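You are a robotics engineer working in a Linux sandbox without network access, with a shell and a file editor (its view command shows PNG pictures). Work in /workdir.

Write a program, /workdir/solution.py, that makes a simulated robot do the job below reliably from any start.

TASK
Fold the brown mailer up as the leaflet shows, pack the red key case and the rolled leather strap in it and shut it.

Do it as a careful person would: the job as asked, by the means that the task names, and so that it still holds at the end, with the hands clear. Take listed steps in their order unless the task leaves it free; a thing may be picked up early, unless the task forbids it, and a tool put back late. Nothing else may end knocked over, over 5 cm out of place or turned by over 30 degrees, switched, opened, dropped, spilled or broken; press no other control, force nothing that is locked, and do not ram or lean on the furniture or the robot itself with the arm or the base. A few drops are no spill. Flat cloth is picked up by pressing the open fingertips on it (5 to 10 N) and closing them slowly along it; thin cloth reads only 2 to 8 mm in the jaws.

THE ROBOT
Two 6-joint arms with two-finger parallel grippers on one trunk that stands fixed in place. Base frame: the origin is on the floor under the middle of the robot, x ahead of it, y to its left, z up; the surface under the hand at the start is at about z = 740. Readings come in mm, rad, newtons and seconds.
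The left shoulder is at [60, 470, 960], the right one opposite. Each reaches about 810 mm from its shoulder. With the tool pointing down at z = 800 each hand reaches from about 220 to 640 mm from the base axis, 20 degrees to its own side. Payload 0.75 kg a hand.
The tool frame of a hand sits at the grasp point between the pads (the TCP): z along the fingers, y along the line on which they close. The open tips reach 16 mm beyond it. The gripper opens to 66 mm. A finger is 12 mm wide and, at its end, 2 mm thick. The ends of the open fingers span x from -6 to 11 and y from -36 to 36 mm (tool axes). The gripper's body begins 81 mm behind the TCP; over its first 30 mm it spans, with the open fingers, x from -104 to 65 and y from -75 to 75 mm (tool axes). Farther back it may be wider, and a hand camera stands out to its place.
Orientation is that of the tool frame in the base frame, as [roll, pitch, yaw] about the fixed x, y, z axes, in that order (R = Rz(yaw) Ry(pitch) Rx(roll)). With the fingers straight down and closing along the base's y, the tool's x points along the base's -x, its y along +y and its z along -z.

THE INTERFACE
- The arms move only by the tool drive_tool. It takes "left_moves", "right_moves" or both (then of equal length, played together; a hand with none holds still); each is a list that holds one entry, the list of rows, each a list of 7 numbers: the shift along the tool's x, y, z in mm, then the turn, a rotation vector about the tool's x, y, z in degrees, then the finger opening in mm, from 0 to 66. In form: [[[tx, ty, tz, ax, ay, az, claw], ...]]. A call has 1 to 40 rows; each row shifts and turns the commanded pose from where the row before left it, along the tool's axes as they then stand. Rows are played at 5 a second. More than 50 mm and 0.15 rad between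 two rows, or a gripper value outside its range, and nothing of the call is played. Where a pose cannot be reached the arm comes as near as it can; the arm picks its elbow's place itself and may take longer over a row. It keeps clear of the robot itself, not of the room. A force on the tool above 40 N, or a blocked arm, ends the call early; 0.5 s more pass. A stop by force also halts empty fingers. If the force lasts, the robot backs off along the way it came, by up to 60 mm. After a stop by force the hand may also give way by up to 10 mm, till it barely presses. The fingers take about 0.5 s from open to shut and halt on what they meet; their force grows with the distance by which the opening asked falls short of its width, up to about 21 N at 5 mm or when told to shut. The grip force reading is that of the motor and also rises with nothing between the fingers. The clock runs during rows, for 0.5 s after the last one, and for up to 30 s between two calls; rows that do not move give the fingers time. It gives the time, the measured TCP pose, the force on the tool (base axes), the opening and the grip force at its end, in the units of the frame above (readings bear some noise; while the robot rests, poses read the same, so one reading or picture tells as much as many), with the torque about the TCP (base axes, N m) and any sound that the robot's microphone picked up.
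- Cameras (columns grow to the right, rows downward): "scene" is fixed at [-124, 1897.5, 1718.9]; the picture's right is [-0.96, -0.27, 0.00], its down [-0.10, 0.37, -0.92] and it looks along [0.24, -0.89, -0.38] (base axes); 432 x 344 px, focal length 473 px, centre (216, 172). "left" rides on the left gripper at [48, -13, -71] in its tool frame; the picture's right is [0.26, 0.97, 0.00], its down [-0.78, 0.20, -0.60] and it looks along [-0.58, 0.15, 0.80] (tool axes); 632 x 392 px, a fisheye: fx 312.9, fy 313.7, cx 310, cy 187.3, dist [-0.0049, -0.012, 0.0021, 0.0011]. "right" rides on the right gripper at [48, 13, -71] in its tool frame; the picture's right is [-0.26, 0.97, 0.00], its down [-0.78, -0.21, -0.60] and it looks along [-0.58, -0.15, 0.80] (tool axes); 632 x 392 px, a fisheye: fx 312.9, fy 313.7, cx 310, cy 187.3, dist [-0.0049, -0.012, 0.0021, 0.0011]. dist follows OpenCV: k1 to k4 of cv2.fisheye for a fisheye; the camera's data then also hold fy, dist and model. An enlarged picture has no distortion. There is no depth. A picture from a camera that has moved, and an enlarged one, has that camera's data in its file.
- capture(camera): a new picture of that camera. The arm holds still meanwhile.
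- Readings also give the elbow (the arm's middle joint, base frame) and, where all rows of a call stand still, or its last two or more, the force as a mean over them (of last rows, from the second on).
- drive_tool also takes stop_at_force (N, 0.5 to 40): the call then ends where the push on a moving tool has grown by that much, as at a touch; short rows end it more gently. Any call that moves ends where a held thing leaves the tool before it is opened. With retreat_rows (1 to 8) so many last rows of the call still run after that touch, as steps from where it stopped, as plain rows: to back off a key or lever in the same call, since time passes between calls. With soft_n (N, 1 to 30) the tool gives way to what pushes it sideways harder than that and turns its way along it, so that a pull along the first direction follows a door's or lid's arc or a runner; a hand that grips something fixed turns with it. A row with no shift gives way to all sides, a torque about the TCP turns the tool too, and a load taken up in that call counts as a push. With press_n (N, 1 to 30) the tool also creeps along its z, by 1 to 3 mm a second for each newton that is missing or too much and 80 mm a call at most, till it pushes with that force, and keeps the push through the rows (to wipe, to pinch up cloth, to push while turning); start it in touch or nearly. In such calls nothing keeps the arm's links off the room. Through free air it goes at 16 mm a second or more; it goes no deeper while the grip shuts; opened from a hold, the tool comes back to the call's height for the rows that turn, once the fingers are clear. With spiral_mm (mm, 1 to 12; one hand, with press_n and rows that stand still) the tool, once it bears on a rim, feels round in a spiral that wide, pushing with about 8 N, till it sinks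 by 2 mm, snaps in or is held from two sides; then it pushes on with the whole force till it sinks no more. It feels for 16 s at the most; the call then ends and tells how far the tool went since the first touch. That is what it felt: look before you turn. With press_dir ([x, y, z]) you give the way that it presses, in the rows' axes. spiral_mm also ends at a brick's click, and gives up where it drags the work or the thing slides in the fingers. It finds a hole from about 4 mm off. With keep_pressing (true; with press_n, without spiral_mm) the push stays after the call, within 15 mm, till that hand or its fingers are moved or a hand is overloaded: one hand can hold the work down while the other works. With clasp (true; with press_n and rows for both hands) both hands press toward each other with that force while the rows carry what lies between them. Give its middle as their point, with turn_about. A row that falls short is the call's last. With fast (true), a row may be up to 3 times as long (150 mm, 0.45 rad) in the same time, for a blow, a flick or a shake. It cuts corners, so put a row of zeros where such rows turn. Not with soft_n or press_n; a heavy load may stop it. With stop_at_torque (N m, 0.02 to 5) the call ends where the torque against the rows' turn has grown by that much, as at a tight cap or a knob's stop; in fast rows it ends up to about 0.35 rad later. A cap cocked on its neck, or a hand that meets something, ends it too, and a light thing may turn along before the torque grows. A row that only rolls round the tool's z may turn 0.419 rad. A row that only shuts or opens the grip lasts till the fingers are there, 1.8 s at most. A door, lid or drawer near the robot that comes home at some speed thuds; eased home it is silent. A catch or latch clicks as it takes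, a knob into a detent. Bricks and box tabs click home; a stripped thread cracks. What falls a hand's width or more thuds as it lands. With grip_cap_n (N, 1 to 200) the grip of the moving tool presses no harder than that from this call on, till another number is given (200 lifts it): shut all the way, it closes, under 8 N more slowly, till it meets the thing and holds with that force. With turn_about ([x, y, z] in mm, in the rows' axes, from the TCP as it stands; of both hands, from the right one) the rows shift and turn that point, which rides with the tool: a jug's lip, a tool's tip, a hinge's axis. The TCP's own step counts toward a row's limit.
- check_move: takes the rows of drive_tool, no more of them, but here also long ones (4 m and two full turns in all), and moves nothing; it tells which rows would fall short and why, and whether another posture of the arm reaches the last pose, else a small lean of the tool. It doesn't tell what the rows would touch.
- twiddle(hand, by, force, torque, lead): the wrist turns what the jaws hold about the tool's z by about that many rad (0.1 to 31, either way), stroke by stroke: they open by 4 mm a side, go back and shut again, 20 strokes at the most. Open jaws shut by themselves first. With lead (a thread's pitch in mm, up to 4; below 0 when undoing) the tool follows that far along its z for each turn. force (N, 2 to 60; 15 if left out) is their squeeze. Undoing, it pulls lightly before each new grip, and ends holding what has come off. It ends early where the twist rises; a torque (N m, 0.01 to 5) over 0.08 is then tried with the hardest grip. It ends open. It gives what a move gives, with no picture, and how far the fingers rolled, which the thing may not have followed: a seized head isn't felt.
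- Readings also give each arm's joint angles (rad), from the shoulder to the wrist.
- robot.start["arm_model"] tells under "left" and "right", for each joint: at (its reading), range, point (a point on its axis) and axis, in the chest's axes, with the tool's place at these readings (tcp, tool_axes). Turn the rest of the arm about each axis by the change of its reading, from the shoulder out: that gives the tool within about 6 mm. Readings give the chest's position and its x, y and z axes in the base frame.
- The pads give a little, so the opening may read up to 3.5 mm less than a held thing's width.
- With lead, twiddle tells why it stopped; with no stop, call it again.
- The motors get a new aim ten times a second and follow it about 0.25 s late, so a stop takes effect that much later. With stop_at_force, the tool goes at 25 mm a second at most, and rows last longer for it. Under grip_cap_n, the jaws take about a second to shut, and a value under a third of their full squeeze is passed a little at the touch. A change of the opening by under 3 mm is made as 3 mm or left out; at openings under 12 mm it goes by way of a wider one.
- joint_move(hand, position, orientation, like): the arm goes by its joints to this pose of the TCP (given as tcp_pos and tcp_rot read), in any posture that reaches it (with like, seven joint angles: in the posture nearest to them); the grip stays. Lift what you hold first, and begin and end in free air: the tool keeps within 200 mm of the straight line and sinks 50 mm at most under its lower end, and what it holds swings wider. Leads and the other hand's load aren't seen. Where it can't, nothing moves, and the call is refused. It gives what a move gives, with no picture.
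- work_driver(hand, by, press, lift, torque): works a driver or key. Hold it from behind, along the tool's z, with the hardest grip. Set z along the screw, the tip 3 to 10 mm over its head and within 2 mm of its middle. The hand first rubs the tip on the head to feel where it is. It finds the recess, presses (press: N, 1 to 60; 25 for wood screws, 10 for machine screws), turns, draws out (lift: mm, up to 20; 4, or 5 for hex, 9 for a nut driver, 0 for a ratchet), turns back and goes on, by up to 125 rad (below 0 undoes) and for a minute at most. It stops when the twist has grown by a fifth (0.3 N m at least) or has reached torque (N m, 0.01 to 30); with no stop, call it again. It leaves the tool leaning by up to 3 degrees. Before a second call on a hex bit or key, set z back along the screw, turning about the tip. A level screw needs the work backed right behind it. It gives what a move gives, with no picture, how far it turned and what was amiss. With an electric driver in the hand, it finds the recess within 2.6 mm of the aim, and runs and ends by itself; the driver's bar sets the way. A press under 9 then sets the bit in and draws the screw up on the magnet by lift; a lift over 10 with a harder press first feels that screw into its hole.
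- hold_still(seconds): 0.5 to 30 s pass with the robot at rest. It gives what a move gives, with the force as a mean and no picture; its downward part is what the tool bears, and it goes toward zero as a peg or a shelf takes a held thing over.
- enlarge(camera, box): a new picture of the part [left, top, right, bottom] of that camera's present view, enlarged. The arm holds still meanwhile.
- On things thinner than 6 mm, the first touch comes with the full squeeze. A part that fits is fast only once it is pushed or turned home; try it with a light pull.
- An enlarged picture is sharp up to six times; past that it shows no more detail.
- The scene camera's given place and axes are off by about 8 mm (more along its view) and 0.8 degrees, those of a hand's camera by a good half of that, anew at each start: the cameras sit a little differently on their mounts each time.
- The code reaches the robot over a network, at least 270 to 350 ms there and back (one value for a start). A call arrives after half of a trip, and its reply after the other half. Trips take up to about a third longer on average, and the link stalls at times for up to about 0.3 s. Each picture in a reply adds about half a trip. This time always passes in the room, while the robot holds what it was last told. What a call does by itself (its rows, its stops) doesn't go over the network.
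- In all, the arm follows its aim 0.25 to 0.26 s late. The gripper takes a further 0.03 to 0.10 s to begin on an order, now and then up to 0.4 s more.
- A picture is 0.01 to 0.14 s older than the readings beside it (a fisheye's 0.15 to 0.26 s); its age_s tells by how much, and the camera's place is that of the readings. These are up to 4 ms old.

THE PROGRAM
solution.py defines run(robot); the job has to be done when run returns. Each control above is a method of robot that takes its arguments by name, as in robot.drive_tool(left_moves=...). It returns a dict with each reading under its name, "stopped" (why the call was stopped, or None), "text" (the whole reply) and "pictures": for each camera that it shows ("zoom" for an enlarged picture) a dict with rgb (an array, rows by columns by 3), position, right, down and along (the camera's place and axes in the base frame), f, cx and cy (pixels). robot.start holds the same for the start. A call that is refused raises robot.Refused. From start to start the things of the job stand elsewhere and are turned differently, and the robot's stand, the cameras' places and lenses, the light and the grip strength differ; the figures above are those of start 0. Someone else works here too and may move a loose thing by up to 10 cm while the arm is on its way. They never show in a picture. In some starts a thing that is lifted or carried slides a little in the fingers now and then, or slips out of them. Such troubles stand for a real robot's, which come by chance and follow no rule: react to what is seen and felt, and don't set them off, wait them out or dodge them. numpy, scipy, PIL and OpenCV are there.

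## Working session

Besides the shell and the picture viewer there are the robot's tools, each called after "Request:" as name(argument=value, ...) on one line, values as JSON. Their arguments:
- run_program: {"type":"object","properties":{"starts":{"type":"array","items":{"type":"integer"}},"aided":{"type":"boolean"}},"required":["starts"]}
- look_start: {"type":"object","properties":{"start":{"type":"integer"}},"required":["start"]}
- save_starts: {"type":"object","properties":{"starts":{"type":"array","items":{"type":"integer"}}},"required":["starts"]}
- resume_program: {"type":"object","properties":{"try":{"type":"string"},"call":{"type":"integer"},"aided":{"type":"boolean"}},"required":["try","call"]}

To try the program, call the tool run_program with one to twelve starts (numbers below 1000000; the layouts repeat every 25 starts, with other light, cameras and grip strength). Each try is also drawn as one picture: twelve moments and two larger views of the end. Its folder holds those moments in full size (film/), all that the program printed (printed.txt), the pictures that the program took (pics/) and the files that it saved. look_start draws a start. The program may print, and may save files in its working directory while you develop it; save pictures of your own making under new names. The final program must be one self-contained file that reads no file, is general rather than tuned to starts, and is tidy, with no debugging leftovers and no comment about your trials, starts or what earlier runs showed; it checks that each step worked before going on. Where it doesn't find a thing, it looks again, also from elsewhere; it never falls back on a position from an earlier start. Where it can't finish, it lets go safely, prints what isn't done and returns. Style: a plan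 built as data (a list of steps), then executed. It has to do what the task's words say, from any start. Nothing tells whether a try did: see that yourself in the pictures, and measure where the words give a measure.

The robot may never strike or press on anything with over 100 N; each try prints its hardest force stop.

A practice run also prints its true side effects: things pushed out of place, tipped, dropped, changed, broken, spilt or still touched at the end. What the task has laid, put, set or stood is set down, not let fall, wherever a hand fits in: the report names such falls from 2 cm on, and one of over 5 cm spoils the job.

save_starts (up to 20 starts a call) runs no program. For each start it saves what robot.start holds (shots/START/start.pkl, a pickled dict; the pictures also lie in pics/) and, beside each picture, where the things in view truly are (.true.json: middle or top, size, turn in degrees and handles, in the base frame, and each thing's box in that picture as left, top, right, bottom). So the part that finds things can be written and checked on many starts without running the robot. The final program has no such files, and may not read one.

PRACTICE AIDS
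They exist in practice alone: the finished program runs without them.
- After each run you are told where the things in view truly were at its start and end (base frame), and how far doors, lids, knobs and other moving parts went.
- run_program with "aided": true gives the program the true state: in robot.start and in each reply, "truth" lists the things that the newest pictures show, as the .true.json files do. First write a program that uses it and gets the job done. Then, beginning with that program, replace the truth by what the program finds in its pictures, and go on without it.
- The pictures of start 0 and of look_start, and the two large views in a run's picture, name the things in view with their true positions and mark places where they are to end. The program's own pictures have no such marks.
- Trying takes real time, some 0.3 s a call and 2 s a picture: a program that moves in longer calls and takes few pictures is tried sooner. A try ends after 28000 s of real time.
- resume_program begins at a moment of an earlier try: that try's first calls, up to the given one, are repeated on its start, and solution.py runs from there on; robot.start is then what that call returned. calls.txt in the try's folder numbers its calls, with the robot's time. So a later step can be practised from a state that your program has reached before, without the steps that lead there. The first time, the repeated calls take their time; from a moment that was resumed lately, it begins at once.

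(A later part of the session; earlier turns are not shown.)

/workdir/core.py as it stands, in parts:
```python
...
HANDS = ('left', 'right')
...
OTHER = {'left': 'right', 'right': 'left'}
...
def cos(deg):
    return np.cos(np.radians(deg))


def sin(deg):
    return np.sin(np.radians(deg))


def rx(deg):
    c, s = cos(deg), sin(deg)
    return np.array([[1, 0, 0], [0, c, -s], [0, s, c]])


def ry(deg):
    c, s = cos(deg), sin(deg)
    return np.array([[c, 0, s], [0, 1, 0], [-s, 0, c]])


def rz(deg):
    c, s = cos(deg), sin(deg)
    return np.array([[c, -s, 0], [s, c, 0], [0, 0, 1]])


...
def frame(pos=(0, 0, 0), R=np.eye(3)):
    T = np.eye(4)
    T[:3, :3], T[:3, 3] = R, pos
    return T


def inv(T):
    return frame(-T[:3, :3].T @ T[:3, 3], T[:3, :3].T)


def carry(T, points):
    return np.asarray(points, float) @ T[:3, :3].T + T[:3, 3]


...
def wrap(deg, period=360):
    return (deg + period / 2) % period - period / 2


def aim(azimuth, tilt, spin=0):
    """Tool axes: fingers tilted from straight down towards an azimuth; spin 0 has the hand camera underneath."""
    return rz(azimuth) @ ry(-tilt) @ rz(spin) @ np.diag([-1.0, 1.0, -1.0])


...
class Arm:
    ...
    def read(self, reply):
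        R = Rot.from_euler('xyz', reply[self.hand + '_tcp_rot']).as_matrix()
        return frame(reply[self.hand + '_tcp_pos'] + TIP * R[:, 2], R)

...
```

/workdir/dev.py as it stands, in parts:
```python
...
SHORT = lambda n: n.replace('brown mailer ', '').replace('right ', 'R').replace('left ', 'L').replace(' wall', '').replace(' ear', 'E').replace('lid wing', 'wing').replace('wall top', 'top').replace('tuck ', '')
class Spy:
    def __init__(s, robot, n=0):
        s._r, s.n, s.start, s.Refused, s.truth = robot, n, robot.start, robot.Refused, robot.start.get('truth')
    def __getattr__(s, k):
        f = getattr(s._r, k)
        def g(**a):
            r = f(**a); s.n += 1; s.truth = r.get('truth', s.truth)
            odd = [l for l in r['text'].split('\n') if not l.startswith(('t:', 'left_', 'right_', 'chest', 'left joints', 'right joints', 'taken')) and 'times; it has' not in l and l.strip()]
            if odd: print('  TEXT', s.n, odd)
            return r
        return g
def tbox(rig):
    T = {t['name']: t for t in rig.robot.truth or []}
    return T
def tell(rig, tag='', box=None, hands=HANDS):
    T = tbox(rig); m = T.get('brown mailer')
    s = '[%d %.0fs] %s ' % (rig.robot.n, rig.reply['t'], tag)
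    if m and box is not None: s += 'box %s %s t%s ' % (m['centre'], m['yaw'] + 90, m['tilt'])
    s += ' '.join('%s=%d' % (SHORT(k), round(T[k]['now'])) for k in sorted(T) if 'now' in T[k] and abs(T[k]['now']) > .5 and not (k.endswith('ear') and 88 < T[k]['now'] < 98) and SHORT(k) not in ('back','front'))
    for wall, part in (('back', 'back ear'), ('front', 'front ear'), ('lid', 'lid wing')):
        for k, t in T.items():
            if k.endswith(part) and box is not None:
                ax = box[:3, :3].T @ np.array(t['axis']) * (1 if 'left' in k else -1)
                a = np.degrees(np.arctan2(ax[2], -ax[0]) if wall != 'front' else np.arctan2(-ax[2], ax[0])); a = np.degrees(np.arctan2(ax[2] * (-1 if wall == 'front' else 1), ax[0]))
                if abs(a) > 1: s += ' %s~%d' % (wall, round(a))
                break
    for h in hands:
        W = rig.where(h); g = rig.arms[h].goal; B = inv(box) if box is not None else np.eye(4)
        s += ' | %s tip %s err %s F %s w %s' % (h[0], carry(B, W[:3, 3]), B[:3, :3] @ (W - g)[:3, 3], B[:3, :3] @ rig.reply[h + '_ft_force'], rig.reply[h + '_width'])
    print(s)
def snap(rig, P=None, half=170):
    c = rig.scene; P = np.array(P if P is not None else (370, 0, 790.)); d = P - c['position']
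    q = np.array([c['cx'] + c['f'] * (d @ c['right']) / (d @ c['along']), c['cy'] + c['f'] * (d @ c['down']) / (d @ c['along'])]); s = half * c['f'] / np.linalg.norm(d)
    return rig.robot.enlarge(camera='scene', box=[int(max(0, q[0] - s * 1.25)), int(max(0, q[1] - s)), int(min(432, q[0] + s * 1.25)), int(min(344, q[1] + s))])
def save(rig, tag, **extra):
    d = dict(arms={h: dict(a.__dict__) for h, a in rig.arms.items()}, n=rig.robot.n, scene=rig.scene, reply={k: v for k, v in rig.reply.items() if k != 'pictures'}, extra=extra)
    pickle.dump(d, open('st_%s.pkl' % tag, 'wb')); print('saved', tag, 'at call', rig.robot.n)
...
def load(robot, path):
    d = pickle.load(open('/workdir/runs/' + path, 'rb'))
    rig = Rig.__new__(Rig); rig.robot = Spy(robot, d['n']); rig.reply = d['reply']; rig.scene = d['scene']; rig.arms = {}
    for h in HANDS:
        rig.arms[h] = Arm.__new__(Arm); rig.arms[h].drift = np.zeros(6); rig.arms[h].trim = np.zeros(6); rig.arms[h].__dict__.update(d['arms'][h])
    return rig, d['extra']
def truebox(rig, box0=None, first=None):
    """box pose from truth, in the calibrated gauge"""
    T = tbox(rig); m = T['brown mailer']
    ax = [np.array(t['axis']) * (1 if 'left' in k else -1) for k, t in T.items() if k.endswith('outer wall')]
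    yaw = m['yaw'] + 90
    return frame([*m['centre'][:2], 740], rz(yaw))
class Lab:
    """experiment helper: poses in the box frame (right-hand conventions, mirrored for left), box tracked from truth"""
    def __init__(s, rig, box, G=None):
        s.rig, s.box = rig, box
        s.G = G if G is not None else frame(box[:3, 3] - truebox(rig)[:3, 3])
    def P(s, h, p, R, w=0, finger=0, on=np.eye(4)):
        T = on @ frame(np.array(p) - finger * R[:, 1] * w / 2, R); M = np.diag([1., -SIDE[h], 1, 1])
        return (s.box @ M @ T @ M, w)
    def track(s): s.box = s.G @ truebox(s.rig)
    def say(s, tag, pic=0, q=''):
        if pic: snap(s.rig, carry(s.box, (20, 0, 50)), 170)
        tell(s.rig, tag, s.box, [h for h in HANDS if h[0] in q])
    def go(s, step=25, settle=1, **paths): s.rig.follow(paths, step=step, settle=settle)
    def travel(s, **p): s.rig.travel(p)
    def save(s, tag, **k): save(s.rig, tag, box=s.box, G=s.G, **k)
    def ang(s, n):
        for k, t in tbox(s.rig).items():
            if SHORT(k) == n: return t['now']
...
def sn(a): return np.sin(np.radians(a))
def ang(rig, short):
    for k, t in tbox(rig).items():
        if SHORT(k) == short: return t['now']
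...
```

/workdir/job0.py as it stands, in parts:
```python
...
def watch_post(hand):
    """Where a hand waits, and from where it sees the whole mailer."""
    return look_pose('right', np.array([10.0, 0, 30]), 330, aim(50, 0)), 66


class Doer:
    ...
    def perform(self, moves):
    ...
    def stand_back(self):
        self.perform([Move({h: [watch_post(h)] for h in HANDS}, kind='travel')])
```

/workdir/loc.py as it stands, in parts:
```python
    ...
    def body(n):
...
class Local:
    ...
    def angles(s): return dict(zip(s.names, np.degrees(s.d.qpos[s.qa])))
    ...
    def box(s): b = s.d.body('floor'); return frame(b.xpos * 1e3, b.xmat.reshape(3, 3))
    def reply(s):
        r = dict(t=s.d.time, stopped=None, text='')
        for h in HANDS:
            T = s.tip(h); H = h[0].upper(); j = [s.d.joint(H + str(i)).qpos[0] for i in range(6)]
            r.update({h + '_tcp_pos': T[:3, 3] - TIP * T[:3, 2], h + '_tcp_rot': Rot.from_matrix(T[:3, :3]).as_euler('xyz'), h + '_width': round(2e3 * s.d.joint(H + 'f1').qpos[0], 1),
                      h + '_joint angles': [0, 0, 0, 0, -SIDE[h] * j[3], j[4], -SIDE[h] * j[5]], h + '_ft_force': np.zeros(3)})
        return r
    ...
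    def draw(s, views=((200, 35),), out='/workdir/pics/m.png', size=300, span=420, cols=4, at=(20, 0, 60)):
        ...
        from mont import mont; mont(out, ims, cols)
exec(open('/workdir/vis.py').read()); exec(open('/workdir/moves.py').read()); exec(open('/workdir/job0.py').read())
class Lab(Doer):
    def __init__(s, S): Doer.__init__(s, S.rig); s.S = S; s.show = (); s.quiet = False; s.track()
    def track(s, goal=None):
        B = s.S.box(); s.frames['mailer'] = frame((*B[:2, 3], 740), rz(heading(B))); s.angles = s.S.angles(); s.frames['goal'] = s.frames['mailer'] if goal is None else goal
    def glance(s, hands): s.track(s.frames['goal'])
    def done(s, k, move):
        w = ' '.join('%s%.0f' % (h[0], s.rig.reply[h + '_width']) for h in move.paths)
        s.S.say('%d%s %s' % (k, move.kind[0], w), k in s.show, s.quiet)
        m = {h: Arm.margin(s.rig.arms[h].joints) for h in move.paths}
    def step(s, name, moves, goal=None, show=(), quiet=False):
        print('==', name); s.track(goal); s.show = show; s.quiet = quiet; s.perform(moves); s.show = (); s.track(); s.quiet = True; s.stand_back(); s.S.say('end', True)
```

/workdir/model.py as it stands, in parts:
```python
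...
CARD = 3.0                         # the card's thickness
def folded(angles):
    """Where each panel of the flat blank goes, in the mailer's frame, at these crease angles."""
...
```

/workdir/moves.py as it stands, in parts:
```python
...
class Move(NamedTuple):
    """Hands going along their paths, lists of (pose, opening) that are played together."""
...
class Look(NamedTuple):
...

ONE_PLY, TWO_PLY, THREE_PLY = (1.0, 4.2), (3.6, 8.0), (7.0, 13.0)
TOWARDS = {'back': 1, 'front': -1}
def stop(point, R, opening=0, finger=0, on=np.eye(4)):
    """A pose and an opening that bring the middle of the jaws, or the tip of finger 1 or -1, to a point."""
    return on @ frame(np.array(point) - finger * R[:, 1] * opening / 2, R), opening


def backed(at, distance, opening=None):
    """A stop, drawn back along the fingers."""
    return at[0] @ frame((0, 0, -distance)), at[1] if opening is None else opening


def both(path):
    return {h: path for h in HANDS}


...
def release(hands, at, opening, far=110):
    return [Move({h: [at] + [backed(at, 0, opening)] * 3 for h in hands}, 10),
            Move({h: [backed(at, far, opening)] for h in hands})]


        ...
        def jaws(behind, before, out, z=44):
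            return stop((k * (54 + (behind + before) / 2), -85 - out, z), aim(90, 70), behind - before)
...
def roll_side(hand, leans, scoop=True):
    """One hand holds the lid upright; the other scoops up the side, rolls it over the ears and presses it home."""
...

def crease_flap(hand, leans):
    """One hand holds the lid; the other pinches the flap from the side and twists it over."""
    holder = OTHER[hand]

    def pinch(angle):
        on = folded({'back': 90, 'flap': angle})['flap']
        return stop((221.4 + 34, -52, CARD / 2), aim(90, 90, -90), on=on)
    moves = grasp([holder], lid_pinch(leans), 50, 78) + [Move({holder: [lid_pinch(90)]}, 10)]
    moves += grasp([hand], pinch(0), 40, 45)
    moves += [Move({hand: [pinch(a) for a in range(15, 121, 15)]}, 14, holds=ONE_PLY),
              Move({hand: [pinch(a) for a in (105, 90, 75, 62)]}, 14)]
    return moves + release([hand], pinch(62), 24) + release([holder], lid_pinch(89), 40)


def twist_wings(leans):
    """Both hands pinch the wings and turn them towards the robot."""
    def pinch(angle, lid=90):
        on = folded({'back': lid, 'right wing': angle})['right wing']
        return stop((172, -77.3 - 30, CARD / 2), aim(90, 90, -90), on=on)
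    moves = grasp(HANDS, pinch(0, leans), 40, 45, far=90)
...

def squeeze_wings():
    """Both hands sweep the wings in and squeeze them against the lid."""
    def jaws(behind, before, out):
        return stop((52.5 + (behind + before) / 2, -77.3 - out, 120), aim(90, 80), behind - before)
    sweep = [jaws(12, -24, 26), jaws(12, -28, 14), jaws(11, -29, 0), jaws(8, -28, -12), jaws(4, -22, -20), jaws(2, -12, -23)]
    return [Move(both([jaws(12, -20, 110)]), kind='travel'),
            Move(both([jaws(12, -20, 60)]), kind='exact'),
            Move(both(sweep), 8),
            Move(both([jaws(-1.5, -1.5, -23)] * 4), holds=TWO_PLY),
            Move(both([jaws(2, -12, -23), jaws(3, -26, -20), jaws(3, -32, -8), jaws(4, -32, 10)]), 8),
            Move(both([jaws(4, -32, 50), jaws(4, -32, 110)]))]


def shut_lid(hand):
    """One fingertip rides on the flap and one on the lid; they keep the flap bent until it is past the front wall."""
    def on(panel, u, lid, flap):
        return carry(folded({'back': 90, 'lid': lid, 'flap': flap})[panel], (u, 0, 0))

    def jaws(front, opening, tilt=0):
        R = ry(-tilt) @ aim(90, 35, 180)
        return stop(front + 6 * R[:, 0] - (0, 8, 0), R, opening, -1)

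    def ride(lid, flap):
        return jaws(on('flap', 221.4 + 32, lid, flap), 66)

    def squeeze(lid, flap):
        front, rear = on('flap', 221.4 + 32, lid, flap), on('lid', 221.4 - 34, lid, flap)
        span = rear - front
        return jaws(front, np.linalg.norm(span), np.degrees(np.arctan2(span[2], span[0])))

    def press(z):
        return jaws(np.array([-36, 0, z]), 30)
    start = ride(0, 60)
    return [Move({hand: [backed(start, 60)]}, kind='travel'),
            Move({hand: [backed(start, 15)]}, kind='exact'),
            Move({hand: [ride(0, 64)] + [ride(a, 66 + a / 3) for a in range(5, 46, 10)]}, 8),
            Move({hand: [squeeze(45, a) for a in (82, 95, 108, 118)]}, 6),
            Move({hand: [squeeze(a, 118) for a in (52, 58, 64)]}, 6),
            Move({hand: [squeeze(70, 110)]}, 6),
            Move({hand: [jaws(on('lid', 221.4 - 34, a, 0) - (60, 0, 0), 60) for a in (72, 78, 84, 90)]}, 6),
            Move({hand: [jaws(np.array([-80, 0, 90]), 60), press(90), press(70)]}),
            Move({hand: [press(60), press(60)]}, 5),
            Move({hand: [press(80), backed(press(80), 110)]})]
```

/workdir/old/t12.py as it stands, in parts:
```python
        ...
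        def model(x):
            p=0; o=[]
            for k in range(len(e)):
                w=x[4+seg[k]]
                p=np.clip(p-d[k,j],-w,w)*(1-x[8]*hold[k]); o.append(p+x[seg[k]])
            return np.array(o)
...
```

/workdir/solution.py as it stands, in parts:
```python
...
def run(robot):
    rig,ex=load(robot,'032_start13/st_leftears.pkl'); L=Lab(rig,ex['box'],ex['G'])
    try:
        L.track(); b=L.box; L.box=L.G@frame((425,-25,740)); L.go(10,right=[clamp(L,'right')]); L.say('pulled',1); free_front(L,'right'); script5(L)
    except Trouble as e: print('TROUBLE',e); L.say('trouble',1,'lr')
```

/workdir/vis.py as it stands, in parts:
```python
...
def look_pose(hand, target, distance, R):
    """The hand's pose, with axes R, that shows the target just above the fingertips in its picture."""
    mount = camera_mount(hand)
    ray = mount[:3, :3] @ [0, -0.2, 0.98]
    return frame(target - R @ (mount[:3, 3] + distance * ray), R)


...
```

```bash
cd /workdir && python3 - <<'E'
s=open('moves.py').read()
s=s.replace("return stop((172, -77.3 - 30, CARD / 2), aim(90, 90, -90), on=on)","return stop((172, -77.3 - 30, CARD / 2), aim(110, 90, -90), on=on)")
s=s.replace('''def squeeze_wings():''','''def squeeze_wings(leans):''').replace("stop((52.5 + (behind + before) / 2, -77.3 - out, 120)","stop((54 + 118 * cos(leans) + (behind + before) / 2, -77.3 - out, 120)")
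s=s.replace("sweep = [jaws(12, -24, 26), jaws(12, -28, 14), jaws(11, -29, 0), jaws(8, -28, -12), jaws(4, -22, -20), jaws(2, -12, -23)]",
"""sweep = [jaws(14, -4, 40), jaws(13, -15, 33), jaws(13, -23, 24), jaws(12, -28, 13), jaws(11, -29, 0),
             jaws(8, -28, -12), jaws(4, -22, -20), jaws(2, -12, -23)]""").replace("jaws(12, -20, 110)","jaws(14, 0, 110)").replace("jaws(12, -20, 60)","jaws(14, 0, 62)")
open('moves.py','w').write(s)
s=open('job0.py').read().replace("aim(50, 0)","aim(68, 0)"); open('job0.py','w').write(s)
E
cat > l1.py <<'E'
exec(open('loc.py').read())
A={'back':89,'front':89,'flap':61,**{h+' '+w:90 for h in HANDS for w in ('back ear','front ear','outer','top','inner')}}
S=Local(frame((420,-25,740)),angles=A,items={'case':(424,-65,752),'strap':(424,5,755)})
try:
    L=Lab(S); L.quiet=True; L.stand_back()
    L.step('twist',twist_wings(89),show=(4,))
    L.step('squeeze',squeeze_wings(L.angles['back']+L.angles['lid']),show=(2,3))
    L.step('shut',shut_lid('right'),show=(2,3,4,5,6,8))
finally: S.draw(((235,20),),cols=5,size=280,at=(0,0,110))
E
time python3 l1.py 2>&1 | cut -c1-230
```

```text
0t l66 r66 [420 -25   0] y0 t0 front=89 back=89 flap=61 LfrontE=90 LbackE=90 Louter=90 Ltop=90 Linner=90 RfrontE=90 RbackE=90 Router=90 Rtop=90 Rinner=90 |  | hands=-40
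== twist
0t l40 r40 [419 -25   0] y0 t0  |  | hands=-40 Lpitch=16 Rpitch=15
1e l40 r40 [419 -25   0] y0 t0  |  | 
2p l40 r40 [419 -25   0] y0 t0  |  | 
3p l3 r3  [415 -25   0] y-0 t0 back=85 lid=4 | Lf+1~Lwing:25 Lf-1~Lwing:25 Rf+1~Rwing:26 Rf-1~Rwing:27 case~floor:2 floor~strap:2 | 
4p l3 r3  [413 -25   0] y0 t0 Lwing=75 Rwing=75 |  | 
5p l3 r3  [415 -25   1] y-0 t1 Lwing=36 Rwing=36 |  | 
6p l24 r24 [415 -25   0] y-0 t0 lid=1 |  | 
7p l24 r24 [415 -25   0] y-0 t0  |  | 
0t l66 r66 [415 -25   0] y-0 t0  |  | hands=-41 Lpitch=16 Rpitch=20
end       [415 -25   0] y-0 t0 front=88 back=84 flap=60 LfrontE=90 LbackE=90 Lwing=37 Louter=90 Ltop=90 Linner=90 RfrontE=90 RbackE=90 Rwing=36 Router=90 Rtop=90 Rinner=90 |  | 
== squeeze
0t l14 r14 [414 -24   0] y-0 t0  | case~floor:1 floor~Linner:4 floor~Rinner:4 floor~strap:1 | hands=-40
1e l14 r14 [414 -24   0] y-0 t0  |  | 
2p l15 r15 [417 -23   2] y0 t3 back=83 lid=9 Lwing=152 Rwing=148 | Lf+1~lid:8 Lf-1~Lwing:6 LbackE~Ltop:1 Rf+1~Rwing:7 Rf-1~lid:10 RbackE~Rtop:1 | 
3p l6 r5  [418 -23   0] y-0 t0 lid=7 flap=59 Lwing=172 Rwing=172 | Lf+1~Lwing:7 Lf+1~lid:18 Lf-1~Lwing:22 Rf+1~Rwing:22 Rf-1~Rwing:8 | 
4p l36 r36 [418 -23   0] y-0 t0 lid=1 Lwing=94 Rwing=94 |  | 
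5p l36 r36 [417 -23   0] y-0 t0  | LbackE~Ltop:1 RbackE~Rtop:1 | 
0t l66 r66 [417 -23   0] y-0 t0  |  | hands=-40
end       [417 -23   0] y-0 t0 front=88 back=83 flap=59 LfrontE=90 LbackE=90 Lwing=94 Louter=90 Ltop=90 Linner=90 RfrontE=90 RbackE=90 Rwing=94 Router=90 Rtop=90 Rinner=90 |  | 
== shut
0t r66    [417 -23   0] y-0 t0  | LbackE~Ltop:1 RbackE~Rtop:1 case~floor:1 floor~Linner:4 floor~Rinner:4 floor~strap:1 | hands=-38
1e r66    [417 -23   0] y-0 t0 flap=62 | Rf-1~flap:1 | 
2p r66    [427 -21  30] y0 t34 lid=85 flap=60 | LbackE~Ltop:2 Rf+1~flap:9 RbackE~Rtop:2 flap~front:1 | 
3p r36    [424 -21  24] y0 t27  |  | 
4p r36    [457 -20   0] y3 t0 back=89 lid=71 flap=53 | Rf-1~flap:1 case~floor:1 flap~front:2 | Rpitch=16
Traceback (most recent call last):
  File "/workdir/l1.py", line 8, in <module>
    L.step('shut',shut_lid('right'),show=(2,3,4,5,6,8))
    ~~~~~~^^^^^^^^^^^^^^^^^^^^^^^^^^^^^^^^^^^^^^^^^^^^^
  File "<string>", line 163, in step
  File "<string>", line 30, in perform
  File "<string>", line 250, in follow
  File "<string>", line 266, in play
Trouble: the right hand cannot reach [389. -26. 826.], joints [ 54.  39.  47. 187.   3. -53.]
real	0m20.876s
user	0m20.929s
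sys	0m0.115s
```

```bash
cd /workdir && python3 - <<'E'
s=open('moves.py').read()
s=s.replace("def shut_lid(hand):","def shut_lid(hand, leans):").replace("aim(90, 35, 180)\n        return stop(front","aim(90, 18, 180)\n        return stop(front")
s=s.replace("221.4 + 32","221.4 + 30").replace("221.4 - 34","221.4 - 38").replace("start = ride(0, 60)","start = ride(leans - 90, 60)").replace("[ride(0, 64)] + [ride(a, 66 + a / 3) for a in range(5, 46, 10)]","[ride(a, 66 + a / 3) for a in np.linspace(leans - 90, 45, 6)]")
open('moves.py','w').write(s)
E
cat > k1.py <<'E'
exec(open('loc.py').read())
for az,d in ((68,330),(75,330),(80,350)):
    T=look_pose('right', np.array([10.0, 0, 30]), d, aim(az, 0)); print(T[:3,3], carry(T,(-104,0,-130)), carry(T,(48,13,-87)))
E
python3 k1.py
cat > l1.py <<'E'
exec(open('loc.py').read())
A={'back':89,'front':89,'flap':61,'left wing':94,'right wing':94,**{h+' '+w:90 for h in HANDS for w in ('back ear','front ear','outer','top','inner')}}
S=Local(frame((400,-25,740)),angles=A,items={'case':(404,-65,752),'strap':(404,5,755)})
try:
    L=Lab(S); L.quiet=True; L.stand_back(); L.track()
    L.step('shut',shut_lid('right',L.angles['back']+L.angles['lid']),show=(1,2,3,4,5,6,8))
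finally: S.draw(((90,5),),cols=5,size=280,at=(0,0,110))
E
time python3 l1.py 2>&1 | cut -c1-230
```

```text
[-44.2 -72.3 241.6] [ -5.3  24.2 371.6] [ -74.2 -111.9  328.6]
[-35.  -78.3 241.6] [ -8.1  22.1 371.6] [ -60.  -121.3  328.6]
[-31.6 -89.7 259.7] [-13.5  12.8 389.7] [ -52.7 -134.7  346.7]
0t l66 r66 [400 -25   0] y0 t0 front=89 back=89 flap=61 LfrontE=90 LbackE=90 Lwing=94 Louter=90 Ltop=90 Linner=90 RfrontE=90 RbackE=90 Rwing=94 Router=90 Rtop=90 Rinner=90 |  | hands=-39
== shut
0t r66    [399 -25   0] y0 t0  |  | hands=-39
1e r66    [399 -25   0] y0 t0  |  | hands=4
2p r66    [399 -25   0] y0 t0 back=86 lid=51 flap=70 | Rf-1~flap:2 | hands=5
3p r39    [403 -24   0] y-0 t0 back=84 lid=56 flap=94 | Rf+1~lid:6 Rf-1~flap:5 | hands=14
4p r38    [414 -25   0] y0 t0 back=87 lid=73 flap=76 | Rf+1~lid:2 | hands=21
5p r42    [415 -25   0] y0 t0 back=91 lid=75 flap=74 |  | 
6p r60    [410 -25   0] y-0 t0 front=91 lid=86 flap=53 | Rf+1~lid:8 back~Linner:1 back~Ltop:2 back~Rinner:1 back~Rtop:2 flap~front:5 front~Linner:0 front~Ltop:1 front~Rinner:0 front~Rtop:1 | 
7p r30    [413 -24   0] y0 t0 back=89 flap=50 |  | 
8p r30    [416 -22   0] y-0 t0 back=91 flap=37 | Rf+1~lid:19 flap~front:14 front~Linner:2 front~Ltop:2 front~Rinner:2 front~Rtop:2 | 
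9p r30    [417 -25   0] y1 t0 front=89 lid=47 flap=50 |  | 
0t l66 r66 [416 -25   0] y1 t0  |  | hands=-40
end       [416 -25   0] y1 t0 front=89 back=91 lid=47 flap=50 LfrontE=90 LbackE=90 Lwing=94 Louter=90 Ltop=90 Linner=90 RfrontE=90 RbackE=90 Rwing=94 Router=90 Rtop=90 Rinner=90 |  | 
real	0m15.406s
user	0m15.422s
sys	0m0.121s
```

View /workdir/pics/m.png

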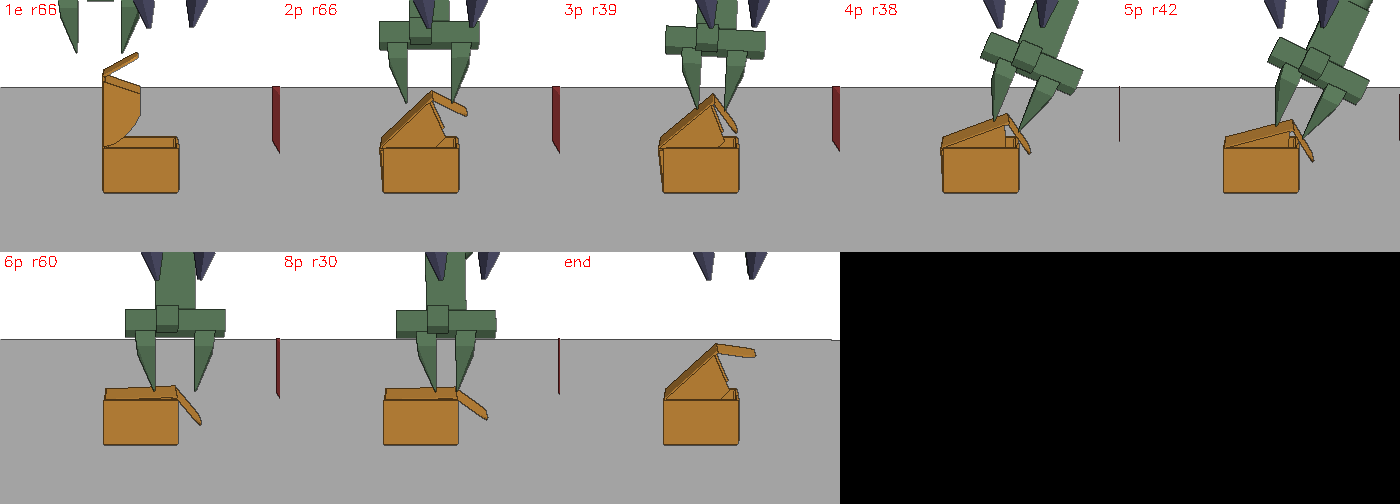

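```bash
cd /workdir && python3 - <<'E'
s=open('moves.py').read()
s=s[:s.index("def shut_lid")]+'''def shut_lid(hand, leans):
    """One hand backs the mailer; a fingertip of the other steers the flap in, and the second presses the lid home."""
    holder, backstop = OTHER[hand], stop((57, -15, 52), aim(118, 65))

    def tip(finger, point, opening, tilt):
        R = ry(-tilt) @ aim(90, 14, 180)
        return stop(np.add(point, 6 * R[:, 0]), R, opening, finger)

    def on(panel, u, lid, flap=0):
        return carry(folded({'back': 90, 'lid': lid, 'flap': flap})[panel], (u, 0, 0))

    def steer(lid, flap, tilt):
        return tip(-1, on('flap', 221.4 + 28, lid, flap), 48, tilt)

    def press(lid, opening, tilt):
        return tip(1, on('lid', 221.4 - 45, lid), opening, tilt)
    start = steer(leans - 90, 60, 0)
    down = [steer(a, 66 + a / 2, max(0, a / 3)) for a in np.linspace(leans - 90, 30, 4)]
    return [Move({hand: [backed(start, 60)], holder: [backed(backstop, 130)]}, kind='travel'),
            Move({hand: [backed(start, 15)], holder: [backed(backstop, 20)]}, kind='exact'),
            Move({holder: [backstop]}, 8),
            Move({hand: down}, 8),
            Move({hand: [steer(40, 100, 18), steer(47, 114, 24)]}, 6),
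            Move({hand: [steer(55, 122, 28)]}, 6),
            Move({hand: [steer(63, 122, 28), steer(70, 116, 26)]}, 6),
            Move({hand: [press(75, 46, 14)]}, 5),
            Move({hand: [press(79, 62, 0), press(85, 62, 0), press(91, 62, 0)]}, 5),
            Move({hand: [tip(1, (-6, 0, 85), 62, 0)]}, 10),
            Move({hand: [tip(1, (-40, 0, 85), 0, 0), tip(1, (-40, 0, 70), 0, 0)]}),
            Move({hand: [tip(1, (-40, 0, 60), 0, 0)] * 2}, 5),
            Move({hand: [tip(1, (-40, 0, 80), 0, 0), tip(1, (-40, -60, 170), 0, 0)], holder: [backed(backstop, 130)]})]
'''
open('moves.py','w').write(s)
s=open('job0.py').read().replace("aim(68, 0)","aim(65, 20)"); open('job0.py','w').write(s)
E
sed -i 's/(400,-25,740)/(385,-25,740)/; s/(404,/(389,/g; s/show=(1,2,3,4,5,6,8)/show=(2,3,4,5,6,7,8,9,11)/' l1.py; time python3 l1.py 2>&1 | cut -c1-230
```

```text
== shut
0t r48 l-1 [384 -25   0] y0 t0 front=89 back=89 flap=61 LfrontE=90 LbackE=90 Lwing=94 Louter=90 Ltop=90 Linner=90 RfrontE=90 RbackE=90 Rwing=94 Router=90 Rtop=90 Rinner=90 | case~floor:1 floor~Linner:5 floor~Rinner:5 floor~strap:1
1e r48 l-1 [384 -25   0] y0 t0  |  | 
2p l-1    [384 -25   0] y0 t0  | Lf-1~back:1 | 
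3p r48    [384 -25   0] y0 t0 lid=31 flap=73 | Rf-1~flap:2 | 
4p r48    [384 -25   0] y0 t0 lid=50 flap=104 | Lf-1~back:3 Rf-1~flap:5 | 
5p r48    [384 -25   0] y0 t0 lid=58 flap=109 |  | 
6p r48    [384 -25   0] y0 t0 lid=72 flap=105 |  | 
7p r46    [386 -25   0] y1 t0 front=83 lid=75 flap=96 | LfrontE~Ltop:1 Rf+1~lid:7 RfrontE~Rtop:1 flap~front:2 | 
8p r62    [382 -25   0] y1 t0 lid=89 flap=89 | Lf-1~back:1 | 
9p r62    [382 -25   0] y1 t0  |  | 
10p r-1   [381 -25   0] y2 t0  |  | 
11p r-1   [381 -25   0] y2 t0 lid=92 flap=87 | Rf+1~lid:4 Rf-1~lid:3 flap~floor:5 | 
12p r-1 l-1 [381 -25   0] y2 t0 back=91 |  | 
end       [379 -25   0] y2 t0 front=83 back=91 lid=91 flap=88 LfrontE=90 LbackE=90 Lwing=94 Louter=90 Ltop=90 Linner=90 RfrontE=90 RbackE=90 Rwing=94 Router=90 Rtop=90 Rinner=90 |  | 
real	0m12.886s
user	0m12.593s
sys	0m0.212s
```

View /workdir/pics/m.png

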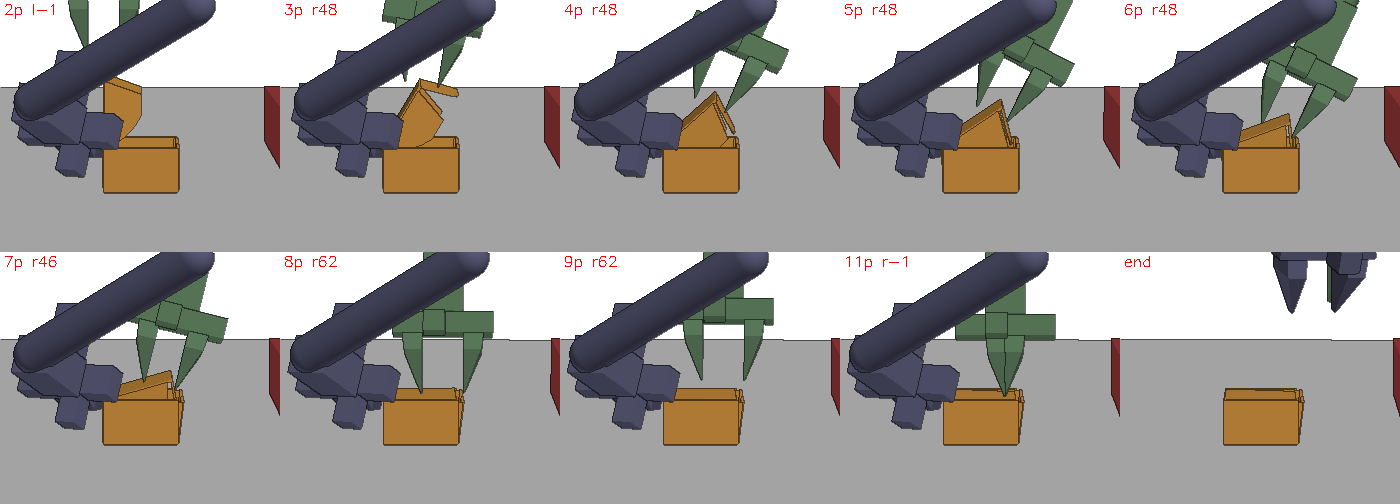

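```bash
cd /workdir && python3 - <<'E'
s=open('moves.py').read()
i=s.index("def crease_flap")
s=s[:i]+'''def jaws_on(thing, u, v, z, opening=0):
    """The jaws across a thing that lies, or hangs, with the middle of its underside at a point."""
    return stop((u, v, z + thing.grip), aim(0, 17, 180), opening)


def pick_up(thing):
    def at(z, opening=0):
        return {thing.hand: [jaws_on(thing, 0, 0, z, opening)]}
    holds = (thing.width - 6, thing.width + 3)
    moves = [Move(at(30, 66), kind='exact'), Move(at(0, 66), 10), Move({thing.hand: at(0)[thing.hand] * 4}, holds=holds),
             Move(at(30), 10, holds=holds)]
    return [move._replace(on=thing.name) for move in moves]


def put_in(thing):
    """Sets a thing down clear of the walls and, where it is the first, slides it aside to make room."""
    hand, u, v, loose = thing.hand, 2.5, -21, thing.width + 7
    holds = (thing.width - 6, thing.width + 3)
    away = jaws_on(thing, u, v, CARD, loose)
    moves = [Move({hand: [jaws_on(thing, -25, -170, 90)]}, kind='travel', holds=holds),
             Move({hand: [jaws_on(thing, -15, v, 90), jaws_on(thing, u, v, 80)]}, 18, kind='exact', holds=holds),
             Move({hand: [jaws_on(thing, u, v, 15)]}, 12, kind='exact'),
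             Move({hand: [jaws_on(thing, u, v, CARD)]}, 4, holds=holds),
             Move({hand: [away] * 4})]
    if thing.aside:
        R = rx(-22) @ aim(0, 17, 180)
        away = stop((u, v - thing.aside + thing.width / 2, CARD + thing.grip + 2), R, loose, -1)
        moves.append(Move({hand: [away]}, 6))
    return moves + [Move({hand: [(frame((0, 4, 20)) @ away[0], loose), (frame((-10, 4, 110)) @ away[0], loose)]}, 15)]


'''+s[i:]
s=s.replace('''ONE_PLY, TWO''','''class Thing(NamedTuple):
    name: str
    hand: str
    length: float
    width: float
    height: float
    grip: float                    # how far above its underside the fingertips take it
    aside: float                   # how far it is slid to its hand's side in the mailer


CASE = Thing('key case', 'right', 85, 46, 16, 6, 24)
STRAP = Thing('leather strap', 'left', 54, 54, 22, 8, 0)
ONE_PLY, TWO''')
open('moves.py','w').write(s)
s=open('dev.py').read()
a=s.index("class Lab:"); b=s.index("def ang(rig")
s=s[:a]+'''class Lab(Doer):
    def __init__(s, rig, G): Doer.__init__(s, rig); s.G = G; s.show = (); s.name = ''; s.track()
    def track(s, goal=None):
        s.frames['mailer'] = s.G @ truebox(s.rig); s.frames['goal'] = s.frames['mailer'] if goal is None else s.G @ goal
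        for th, n in ((CASE, 'red key case'), (STRAP, 'rolled leather strap')):
            t = tbox(s.rig).get(n)
            if t: s.frames[th.name] = s.G @ frame((*t['centre'][:2], 740), rz(0 if th is STRAP else wrap(t['yaw'] + 70, 180) - 70))
    def done(s, k, move):
        if k in s.show: snap(s.rig, carry(s.frames['mailer'], (10, 0, 70)), 150)
        tell(s.rig, '%s %d%s' % (s.name, k, move.kind[0]), s.frames['mailer'], list(move.paths))
    def step(s, name, moves, goal=None, show=()):
        s.name = name; s.track(goal); s.show = show; s.perform(moves); s.show = (0,); s.name += '_end'; s.track(); s.stand_back(); save(s.rig, name, G=s.G)
'''+s[b:]
s=s.replace("    print(s)\n","    log(s)\n").replace("print('  TEXT', s.n, odd)","log('  TEXT %d %s' % (s.n, odd))").replace("class Spy:","def log(s): open('log.txt', 'a').write(s + '\\n')\nclass Spy:")
s=s.replace("rig.scene = d['scene']; rig.arms = {}","rig.scene = d['scene']; rig.arms = {}; rig.clicks = 0")
s=s.replace("""if 'now' in T[k] and abs(T[k]['now']) > .5 and not (k.endswith('ear') and 88 < T[k]['now'] < 98) and SHORT(k) not in ('back','front'))""","""if 'now' in T[k] and SHORT(k) not in ('back','front') and changed(k, T[k]['now']))
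    s += ''.join(' %s%s y%d t%d' % (k[-5:], carry(inv(box), T[k]['centre']).round(), T[k]['yaw'], T[k]['tilt']) for k in ('red key case', 'rolled leather strap') if k in T and box is not None and changed(k, np.r_[T[k]['centre'], T[k]['yaw']]))""")
s=s.replace("if abs(a) > 1: s +=","if changed(wall, a): s +=").replace("def tell(","LAST = {}\ndef changed(k, x):\n    c = np.abs(x - LAST.get(k, 0)).max() > 1.2\n    if c: LAST[k] = x\n    return c\ndef tell(")
s=s.replace("""s += 'box %s %s t%s ' % (m['centre'], m['yaw'] + 90, m['tilt'])""","""s += 'box(%d %d %d)y%dt%d ' % (m['centre'][0], m['centre'][1], m['centre'][2] - 741, m['yaw'] + 90, m['tilt'])""")
s=s.replace("""s += ' | %s tip %s err %s F %s w %s' % (h[0], carry(B, W[:3, 3]), B[:3, :3] @ (W - g)[:3, 3], B[:3, :3] @ rig.reply[h + '_ft_force'], rig.reply[h + '_width'])""","""I = lambda v: ' '.join('%d' % round(x) for x in v)
        s += ' |%s e(%s) F(%s) w%s' % (h[0], I(B[:3, :3] @ (W - g)[:3, 3]), I(B[:3, :3] @ rig.reply[h + '_ft_force']), rig.reply[h + '_width'])""")
open('dev.py','w').write(s)
E
cat > mk.sh <<'E'
#!/bin/bash
cd /workdir; cat core.py model.py vis.py moves.py job0.py dev.py "$@" > solution.py; python3 -c "import solution"
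E
cat > l1.py <<'E'
exec(open('loc.py').read())
A={'back':89,'front':89,**{h+' '+w:90 for h in HANDS for w in ('back ear','front ear','outer','top','inner')}}
S=Local(frame((420,-25,740)),angles=A)
try:
    L=Lab(S); L.quiet=True; L.stand_back(); L.track()
    for th,n in ((CASE,'case'),(STRAP,'strap')):
        L.frames[th.name]=frame((*S.d.body(n).xpos[:2]*1e3,740),rz(180 if th is CASE else 0))
        L.step(n,[Move({th.hand:[jaws_on(th,0,0,70,66)]},kind='travel',on=th.name)]+pick_up(th)+put_in(th),show=(8,10))
        print(carry(inv(S.box()),S.d.body(n).xpos*1e3))
finally: S.draw(((180,50),),cols=5,size=280,at=(0,0,60))
E
time python3 l1.py 2>&1 | cut -c1-230
```

```text
== case
0t r66    [420 -25   0] y0 t0 front=89 back=89 LfrontE=90 LbackE=90 Louter=90 Ltop=90 Linner=90 RfrontE=90 RbackE=90 Router=90 Rtop=90 Rinner=90 | floor~Linner:5 floor~Rinner:5 | 
1e r66    [420 -25   0] y0 t0  |  | 
2p r66    [420 -25   0] y0 t0  |  | 
3p r46    [420 -25   0] y0 t0  | Rf+1~case:21 Rf-1~case:21 | 
4p r46    [420 -25   0] y0 t0  |  | 
5t r46    [420 -25   0] y0 t0  |  | 
6e r46    [420 -25   0] y0 t0  |  | 
7e r46    [420 -25   0] y0 t0  |  | 
8p r46    [420 -25   0] y0 t0 back=87 | case~floor:15 | 
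9p r53    [420 -25   0] y0 t0  |  | 
10p r53   [420 -38   0] y1 t0  | Rf-1~case:2 case~floor:3 | 
11p r53   [420 -38   0] y1 t0  | Rf-1~case:1 case~floor:1 | hands=7
0t l66 r66 [420 -38   0] y1 t0  |  | hands=9
end       [420 -38   0] y1 t0 front=89 back=86 LfrontE=90 LbackE=90 Louter=90 Ltop=90 Linner=90 RfrontE=90 RbackE=90 Router=90 Rtop=90 Rinner=90 |  | 
[  3.9 -32.   11.1]
== strap
0t l66    [420 -38   0] y1 t0  | case~floor:1 floor~Linner:4 floor~Rinner:4 | 
1e l66    [420 -38   0] y1 t0  |  | 
2p l66    [420 -38   0] y1 t0  |  | 
3p l54    [419 -37   0] y1 t0  | Lf+1~strap:24 Lf-1~strap:25 | 
4p l54    [419 -37   0] y1 t0  |  | 
5t l54    [419 -37   0] y1 t0  |  | 
6e l54    [419 -37   0] y1 t0  |  | 
7e l54    [419 -37   0] y1 t0  |  | 
8p l54    [419 -39   0] y1 t0 back=85 | Lf+1~case:9 case~floor:11 floor~strap:29 | 
9p l61    [418 -40   0] y1 t0  | Lf-1~Linner:8 LbackE~Linner:4 LbackE~Louter:1 LfrontE~Linner:4 LfrontE~Louter:1 | 
10p l61   [418 -40   0] y1 t0  | Lf+1~case:2 Lf-1~Linner:2 LbackE~Linner:1 LbackE~Louter:1 LfrontE~Linner:1 case~floor:3 floor~strap:1 | 
end       [418 -40   0] y1 t0 front=88 back=84 LfrontE=90 LbackE=90 Louter=89 Ltop=90 Linner=90 RfrontE=90 RbackE=90 Router=90 Rtop=90 Rinner=90 |  | 
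[ 3.4 22.8 14. ]
real	0m18.784s
user	0m18.698s
sys	0m0.162s
```

```bash
cd /workdir && python3 - <<'E'
s=open('moves.py').read()
a=s.index("def jaws_on"); b=s.index("def pick_up")
s=s[:a]+'''def jaws_on(thing, u, v, z, opening=0, tip=0):
    """The jaws across a thing whose lowest edge is at height z, and which is tipped about its length."""
    on = frame((u, v, z + thing.width / 2 * sin(tip)), rx(-tip))
    return stop((0, 0, thing.grip), aim(0, 17, 180), opening, on=on)


'''+s[b:]
a=s.index("def put_in"); b=s.index("def crease_flap")
s=s[:a]+'''def put_in(thing):
    """Sets a thing down on its hand's side of the floor, tipped a little so that the finger clears the wall."""
    def at(u, v, z, opening=0, tip=12):
        return jaws_on(thing, u, v, z, opening, tip)
    hand, u, v, loose = thing.hand, 2.5, -thing.aside, thing.width + 6
    holds = (thing.width - 6, thing.width + 3)
    return [Move({hand: [at(-25, -170, 90, tip=0)]}, kind='travel', holds=holds),
            Move({hand: [at(-15, v, 90), at(u, v, 78)]}, 18, kind='exact', holds=holds),
            Move({hand: [at(u, v, 15)]}, 12, kind='exact'),
            Move({hand: [at(u, v, CARD)]}, 4, holds=holds),
            Move({hand: [at(u, v, CARD, loose)] * 4}),
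            Move({hand: [at(u, v, 30, loose), at(u - 8, v, 80, loose), at(-40, v - 60, 130, loose, 0)]}, 15)]


'''+s[b:]
s=s.replace("how far it is slid to its hand's side in the mailer","how far to its hand's side it lies in the mailer").replace("85, 46, 16, 6, 24)","85, 46, 16, 7, 37)").replace("54, 54, 22, 8, 0)","54, 54, 22, 10, 32)")
open('moves.py','w').write(s)
s=open('job0.py').read().replace("330, aim(65, 20)","350, aim(68, 30)"); open('job0.py','w').write(s)
E
time python3 l1.py 2>&1 | cut -c1-230 | grep -v "|  | $"
cat > r1.py <<'E'
def run(robot):
    rig,ex=load(robot,'032_start13/st_leftears.pkl'); L=Lab(rig,ex['G'])
    try:
        c=stop((-55,-35,34),aim(90,30,180))
        L.step('pull',[m._replace(on='goal') for m in [Move({'right':[c]},10)]+release(['right'],c,30,130)],frame((420,-25,740)))
        L.step('lroll',roll_side('left',77),show=(22,28))
        L.step('rroll',roll_side('right',88),show=(22,28))
        for th in (CASE,STRAP):
            L.step(th.hand+'pack',[Move({th.hand:[jaws_on(th,0,0,70,66)]},kind='travel',on=th.name)]+pick_up(th)+put_in(th),show=(3,8))
        L.step('flap',crease_flap('left',88),show=(9,))
        L.step('twist',twist_wings(88),frame((385,-25,740)),show=(4,))
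        L.step('squeeze',squeeze_wings(88),show=(2,3))
        L.step('shut',shut_lid('right',88),show=(3,4,5,6,7,8,9,11))
    except Trouble as e: print('TROUBLE',e); L.show=(0,); L.done(0,Move(both([])))
E
sed -i "s/s.track(); s.stand_back(); save/s.track(); s.stand_back(); [s.rig.picture(h) for h in HANDS]; save/" dev.py; ./mk.sh r1.py
```

```text
== case
0t r66    [420 -25   0] y0 t0 front=89 back=89 LfrontE=90 LbackE=90 Louter=90 Ltop=90 Linner=90 RfrontE=90 RbackE=90 Router=90 Rtop=90 Rinner=90 | floor~Linner:5 floor~Rinner:5 | 
3p r46    [420 -25   0] y0 t0  | Rf+1~case:21 Rf-1~case:21 | 
8p r46    [420 -25   0] y0 t0  | case~floor:5 | 
10p r52   [420 -25   0] y0 t0  | case~floor:0 | 
[  3.1 -38.3  11. ]
== strap
0t l66    [419 -25   0] y1 t0  | case~floor:1 floor~Linner:4 floor~Rinner:4 | 
3p l54    [419 -24   0] y1 t0  | Lf+1~strap:24 Lf-1~strap:24 | 
6e l54    [418 -24   0] y1 t0  |  | Lreach=16
7e l54    [418 -24   0] y1 t0  |  | Lreach=16
8p l54    [418 -24   0] y1 t0 back=87 | floor~strap:25 | Lreach=20
9p l60    [418 -24   0] y1 t0  |  | Lreach=20
10p l60   [418 -24   0] y1 t0  | floor~strap:1 | Lreach=20
[ 4.2 32.5 14. ]
real	0m14.549s
user	0m14.584s
sys	0m0.112s
```

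Request:
resume_program(try="032_start13", call=179, aided=true)

```text
start 13: the program ran to its end; ended at 475 s after 40 calls; force stops 0; side effects: order box lid is still touched; order box left side is still touched; order box left inner is still touched; picture: runs/045_start13/film.png
truly, at the start (base frame, mm): brown mailer middle [320.0, -93.0, 741.0], turned -85.0 degrees; red key case middle [383.0, -435.0, 748.0], turned 19.0 degrees; brown mailer inside top [324.0, -93.0, 743.0], turned -85.0 degrees; rolled leather strap middle [370.0, 283.0, 751.0], turned -90.0 degrees; brown mailer right inner wall middle [337.0, -281.0, 741.0], turned to 0.0 degrees (shut 90.0, open 0.0); brown mailer right wall top middle [334.0, -247.0, 741.0], turned to 0.0 degrees (shut 90.0, open 0.0); brown mailer right outer wall middle [331.0, -213.0, 741.0], turned to -0.0 degrees (shut 90.0, open 0.0); brown mailer right back ear middle [414.0, -193.0, 741.0], turned to 0.0 degrees (shut 90.0, open 0.0); brown mailer left back ear middle [393.0, 23.0, 741.0], turned to 0.0 degrees (shut 90.0, open 0.0); brown mailer left outer wall middle [308.0, 26.0, 741.0], turned to -0.0 degrees (shut 90.0, open 0.0); brown mailer left wall top middle [305.0, 61.0, 741.0], turned to 0.0 degrees (shut 90.0, open 0.0); brown mailer right front ear middle [246.0, -209.0, 741.0], turned to -0.0 degrees (shut 90.0, open 0.0); brown mailer left inner wall middle [302.0, 95.0, 741.0], turned to 0.0 degrees (shut 90.0, open 0.0); brown mailer left lid wing middle [479.0, 23.0, 741.0], turned to 0.0 degrees (shut 90.0, open 0.0); brown mailer back wall middle [405.0, -85.0, 741.0], turned to -0.0 degrees (shut 90.0, open 0.0); brown mailer left front ear middle [226.0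, 7.0, 741.0], turned to -0.0 degrees (shut 90.0, open 0.0)
truly, at the end (base frame, mm): brown mailer middle [423.0, -32.0, 743.0], turned -90.0 degrees; red key case middle [383.0, -435.0, 748.0], turned 19.0 degrees; brown mailer inside top [427.0, -32.0, 745.0], turned -90.0 degrees; rolled leather strap middle [370.0, 283.0, 751.0], turned -90.0 degrees; brown mailer left wall top middle [422.0, 55.0, 805.0], turned to 86.4 degrees (shut 90.0, open 0.0); brown mailer right lid wing middle [475.0, -130.0, 861.0], turned to 0.1 degrees (shut 90.0, open 0.0); brown mailer left inner wall middle [422.0, 43.0, 775.0], turned to 79.2 degrees (shut 90.0, open 0.0); brown mailer left outer wall middle [422.0, 57.0, 773.0], turned to 89.0 degrees (shut 90.0, open 0.0); brown mailer left front ear middle [388.0, 53.0, 774.0], turned to 89.3 degrees (shut 90.0, open 0.0); brown mailer left back ear middle [452.0, 53.0, 772.0], turned to 89.4 degrees (shut 90.0, open 0.0); brown mailer right back ear middle [453.0, -115.0, 775.0], turned to 94.5 degrees (shut 90.0, open 0.0); brown mailer lid middle [475.0, -30.0, 859.0], turned to 2.5 degrees (shut 90.0, open 0.0); brown mailer left lid wing middle [474.0, 70.0, 857.0], turned to 0.2 degrees (shut 90.0, open 0.0); brown mailer front wall middle [365.0, -32.0, 774.0], turned to 83.4 degrees (shut 90.0, open 0.0); brown mailer back wall middle [477.0, -32.0, 775.0], turned to 89.6 degrees (shut 90.0, open 0.0); brown mailer right front ear middle [389.0, -115.0, 778.0], turned to 94.4 degrees (shut 90.0, open 0.0)
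truly, parts that move: brown mailer right inner wall turns from 90 (shut) to 0 (open) degrees: 0 at the start, 0 to 0 on the way, -0 at the end; brown mailer right wall top turns from 90 (shut) to 0 (open) degrees: 0 at the start, 0 to 0 on the way, 0 at the end; brown mailer right outer wall turns from 90 (shut) to 0 (open) degrees: -0 at the start, -0 to 5 on the way, 0.7 at the end; brown mailer right back ear turns from 90 (shut) to 0 (open) degrees: 0 at the start, 0 to 94.6 on the way, 94.5 at the end; brown mailer left back ear turns from 90 (shut) to 0 (open) degrees: 0 at the start, 0 to 98.7 on the way, 89.4 at the end; brown mailer left outer wall turns from 90 (shut) to 0 (open) degrees: -0 at the start, -0 to 90.7 on the way, 89 at the end; brown mailer left wall top turns from 90 (shut) to 0 (open) degrees: 0 at the start, 0 to 91.1 on the way, 86.4 at the end; brown mailer right front ear turns from 90 (shut) to 0 (open) degrees: -0 at the start, -0 to 94.5 on the way, 94.4 at the end
saved pull at call 186
TROUBLE the left jaws read 14.4 mm
```

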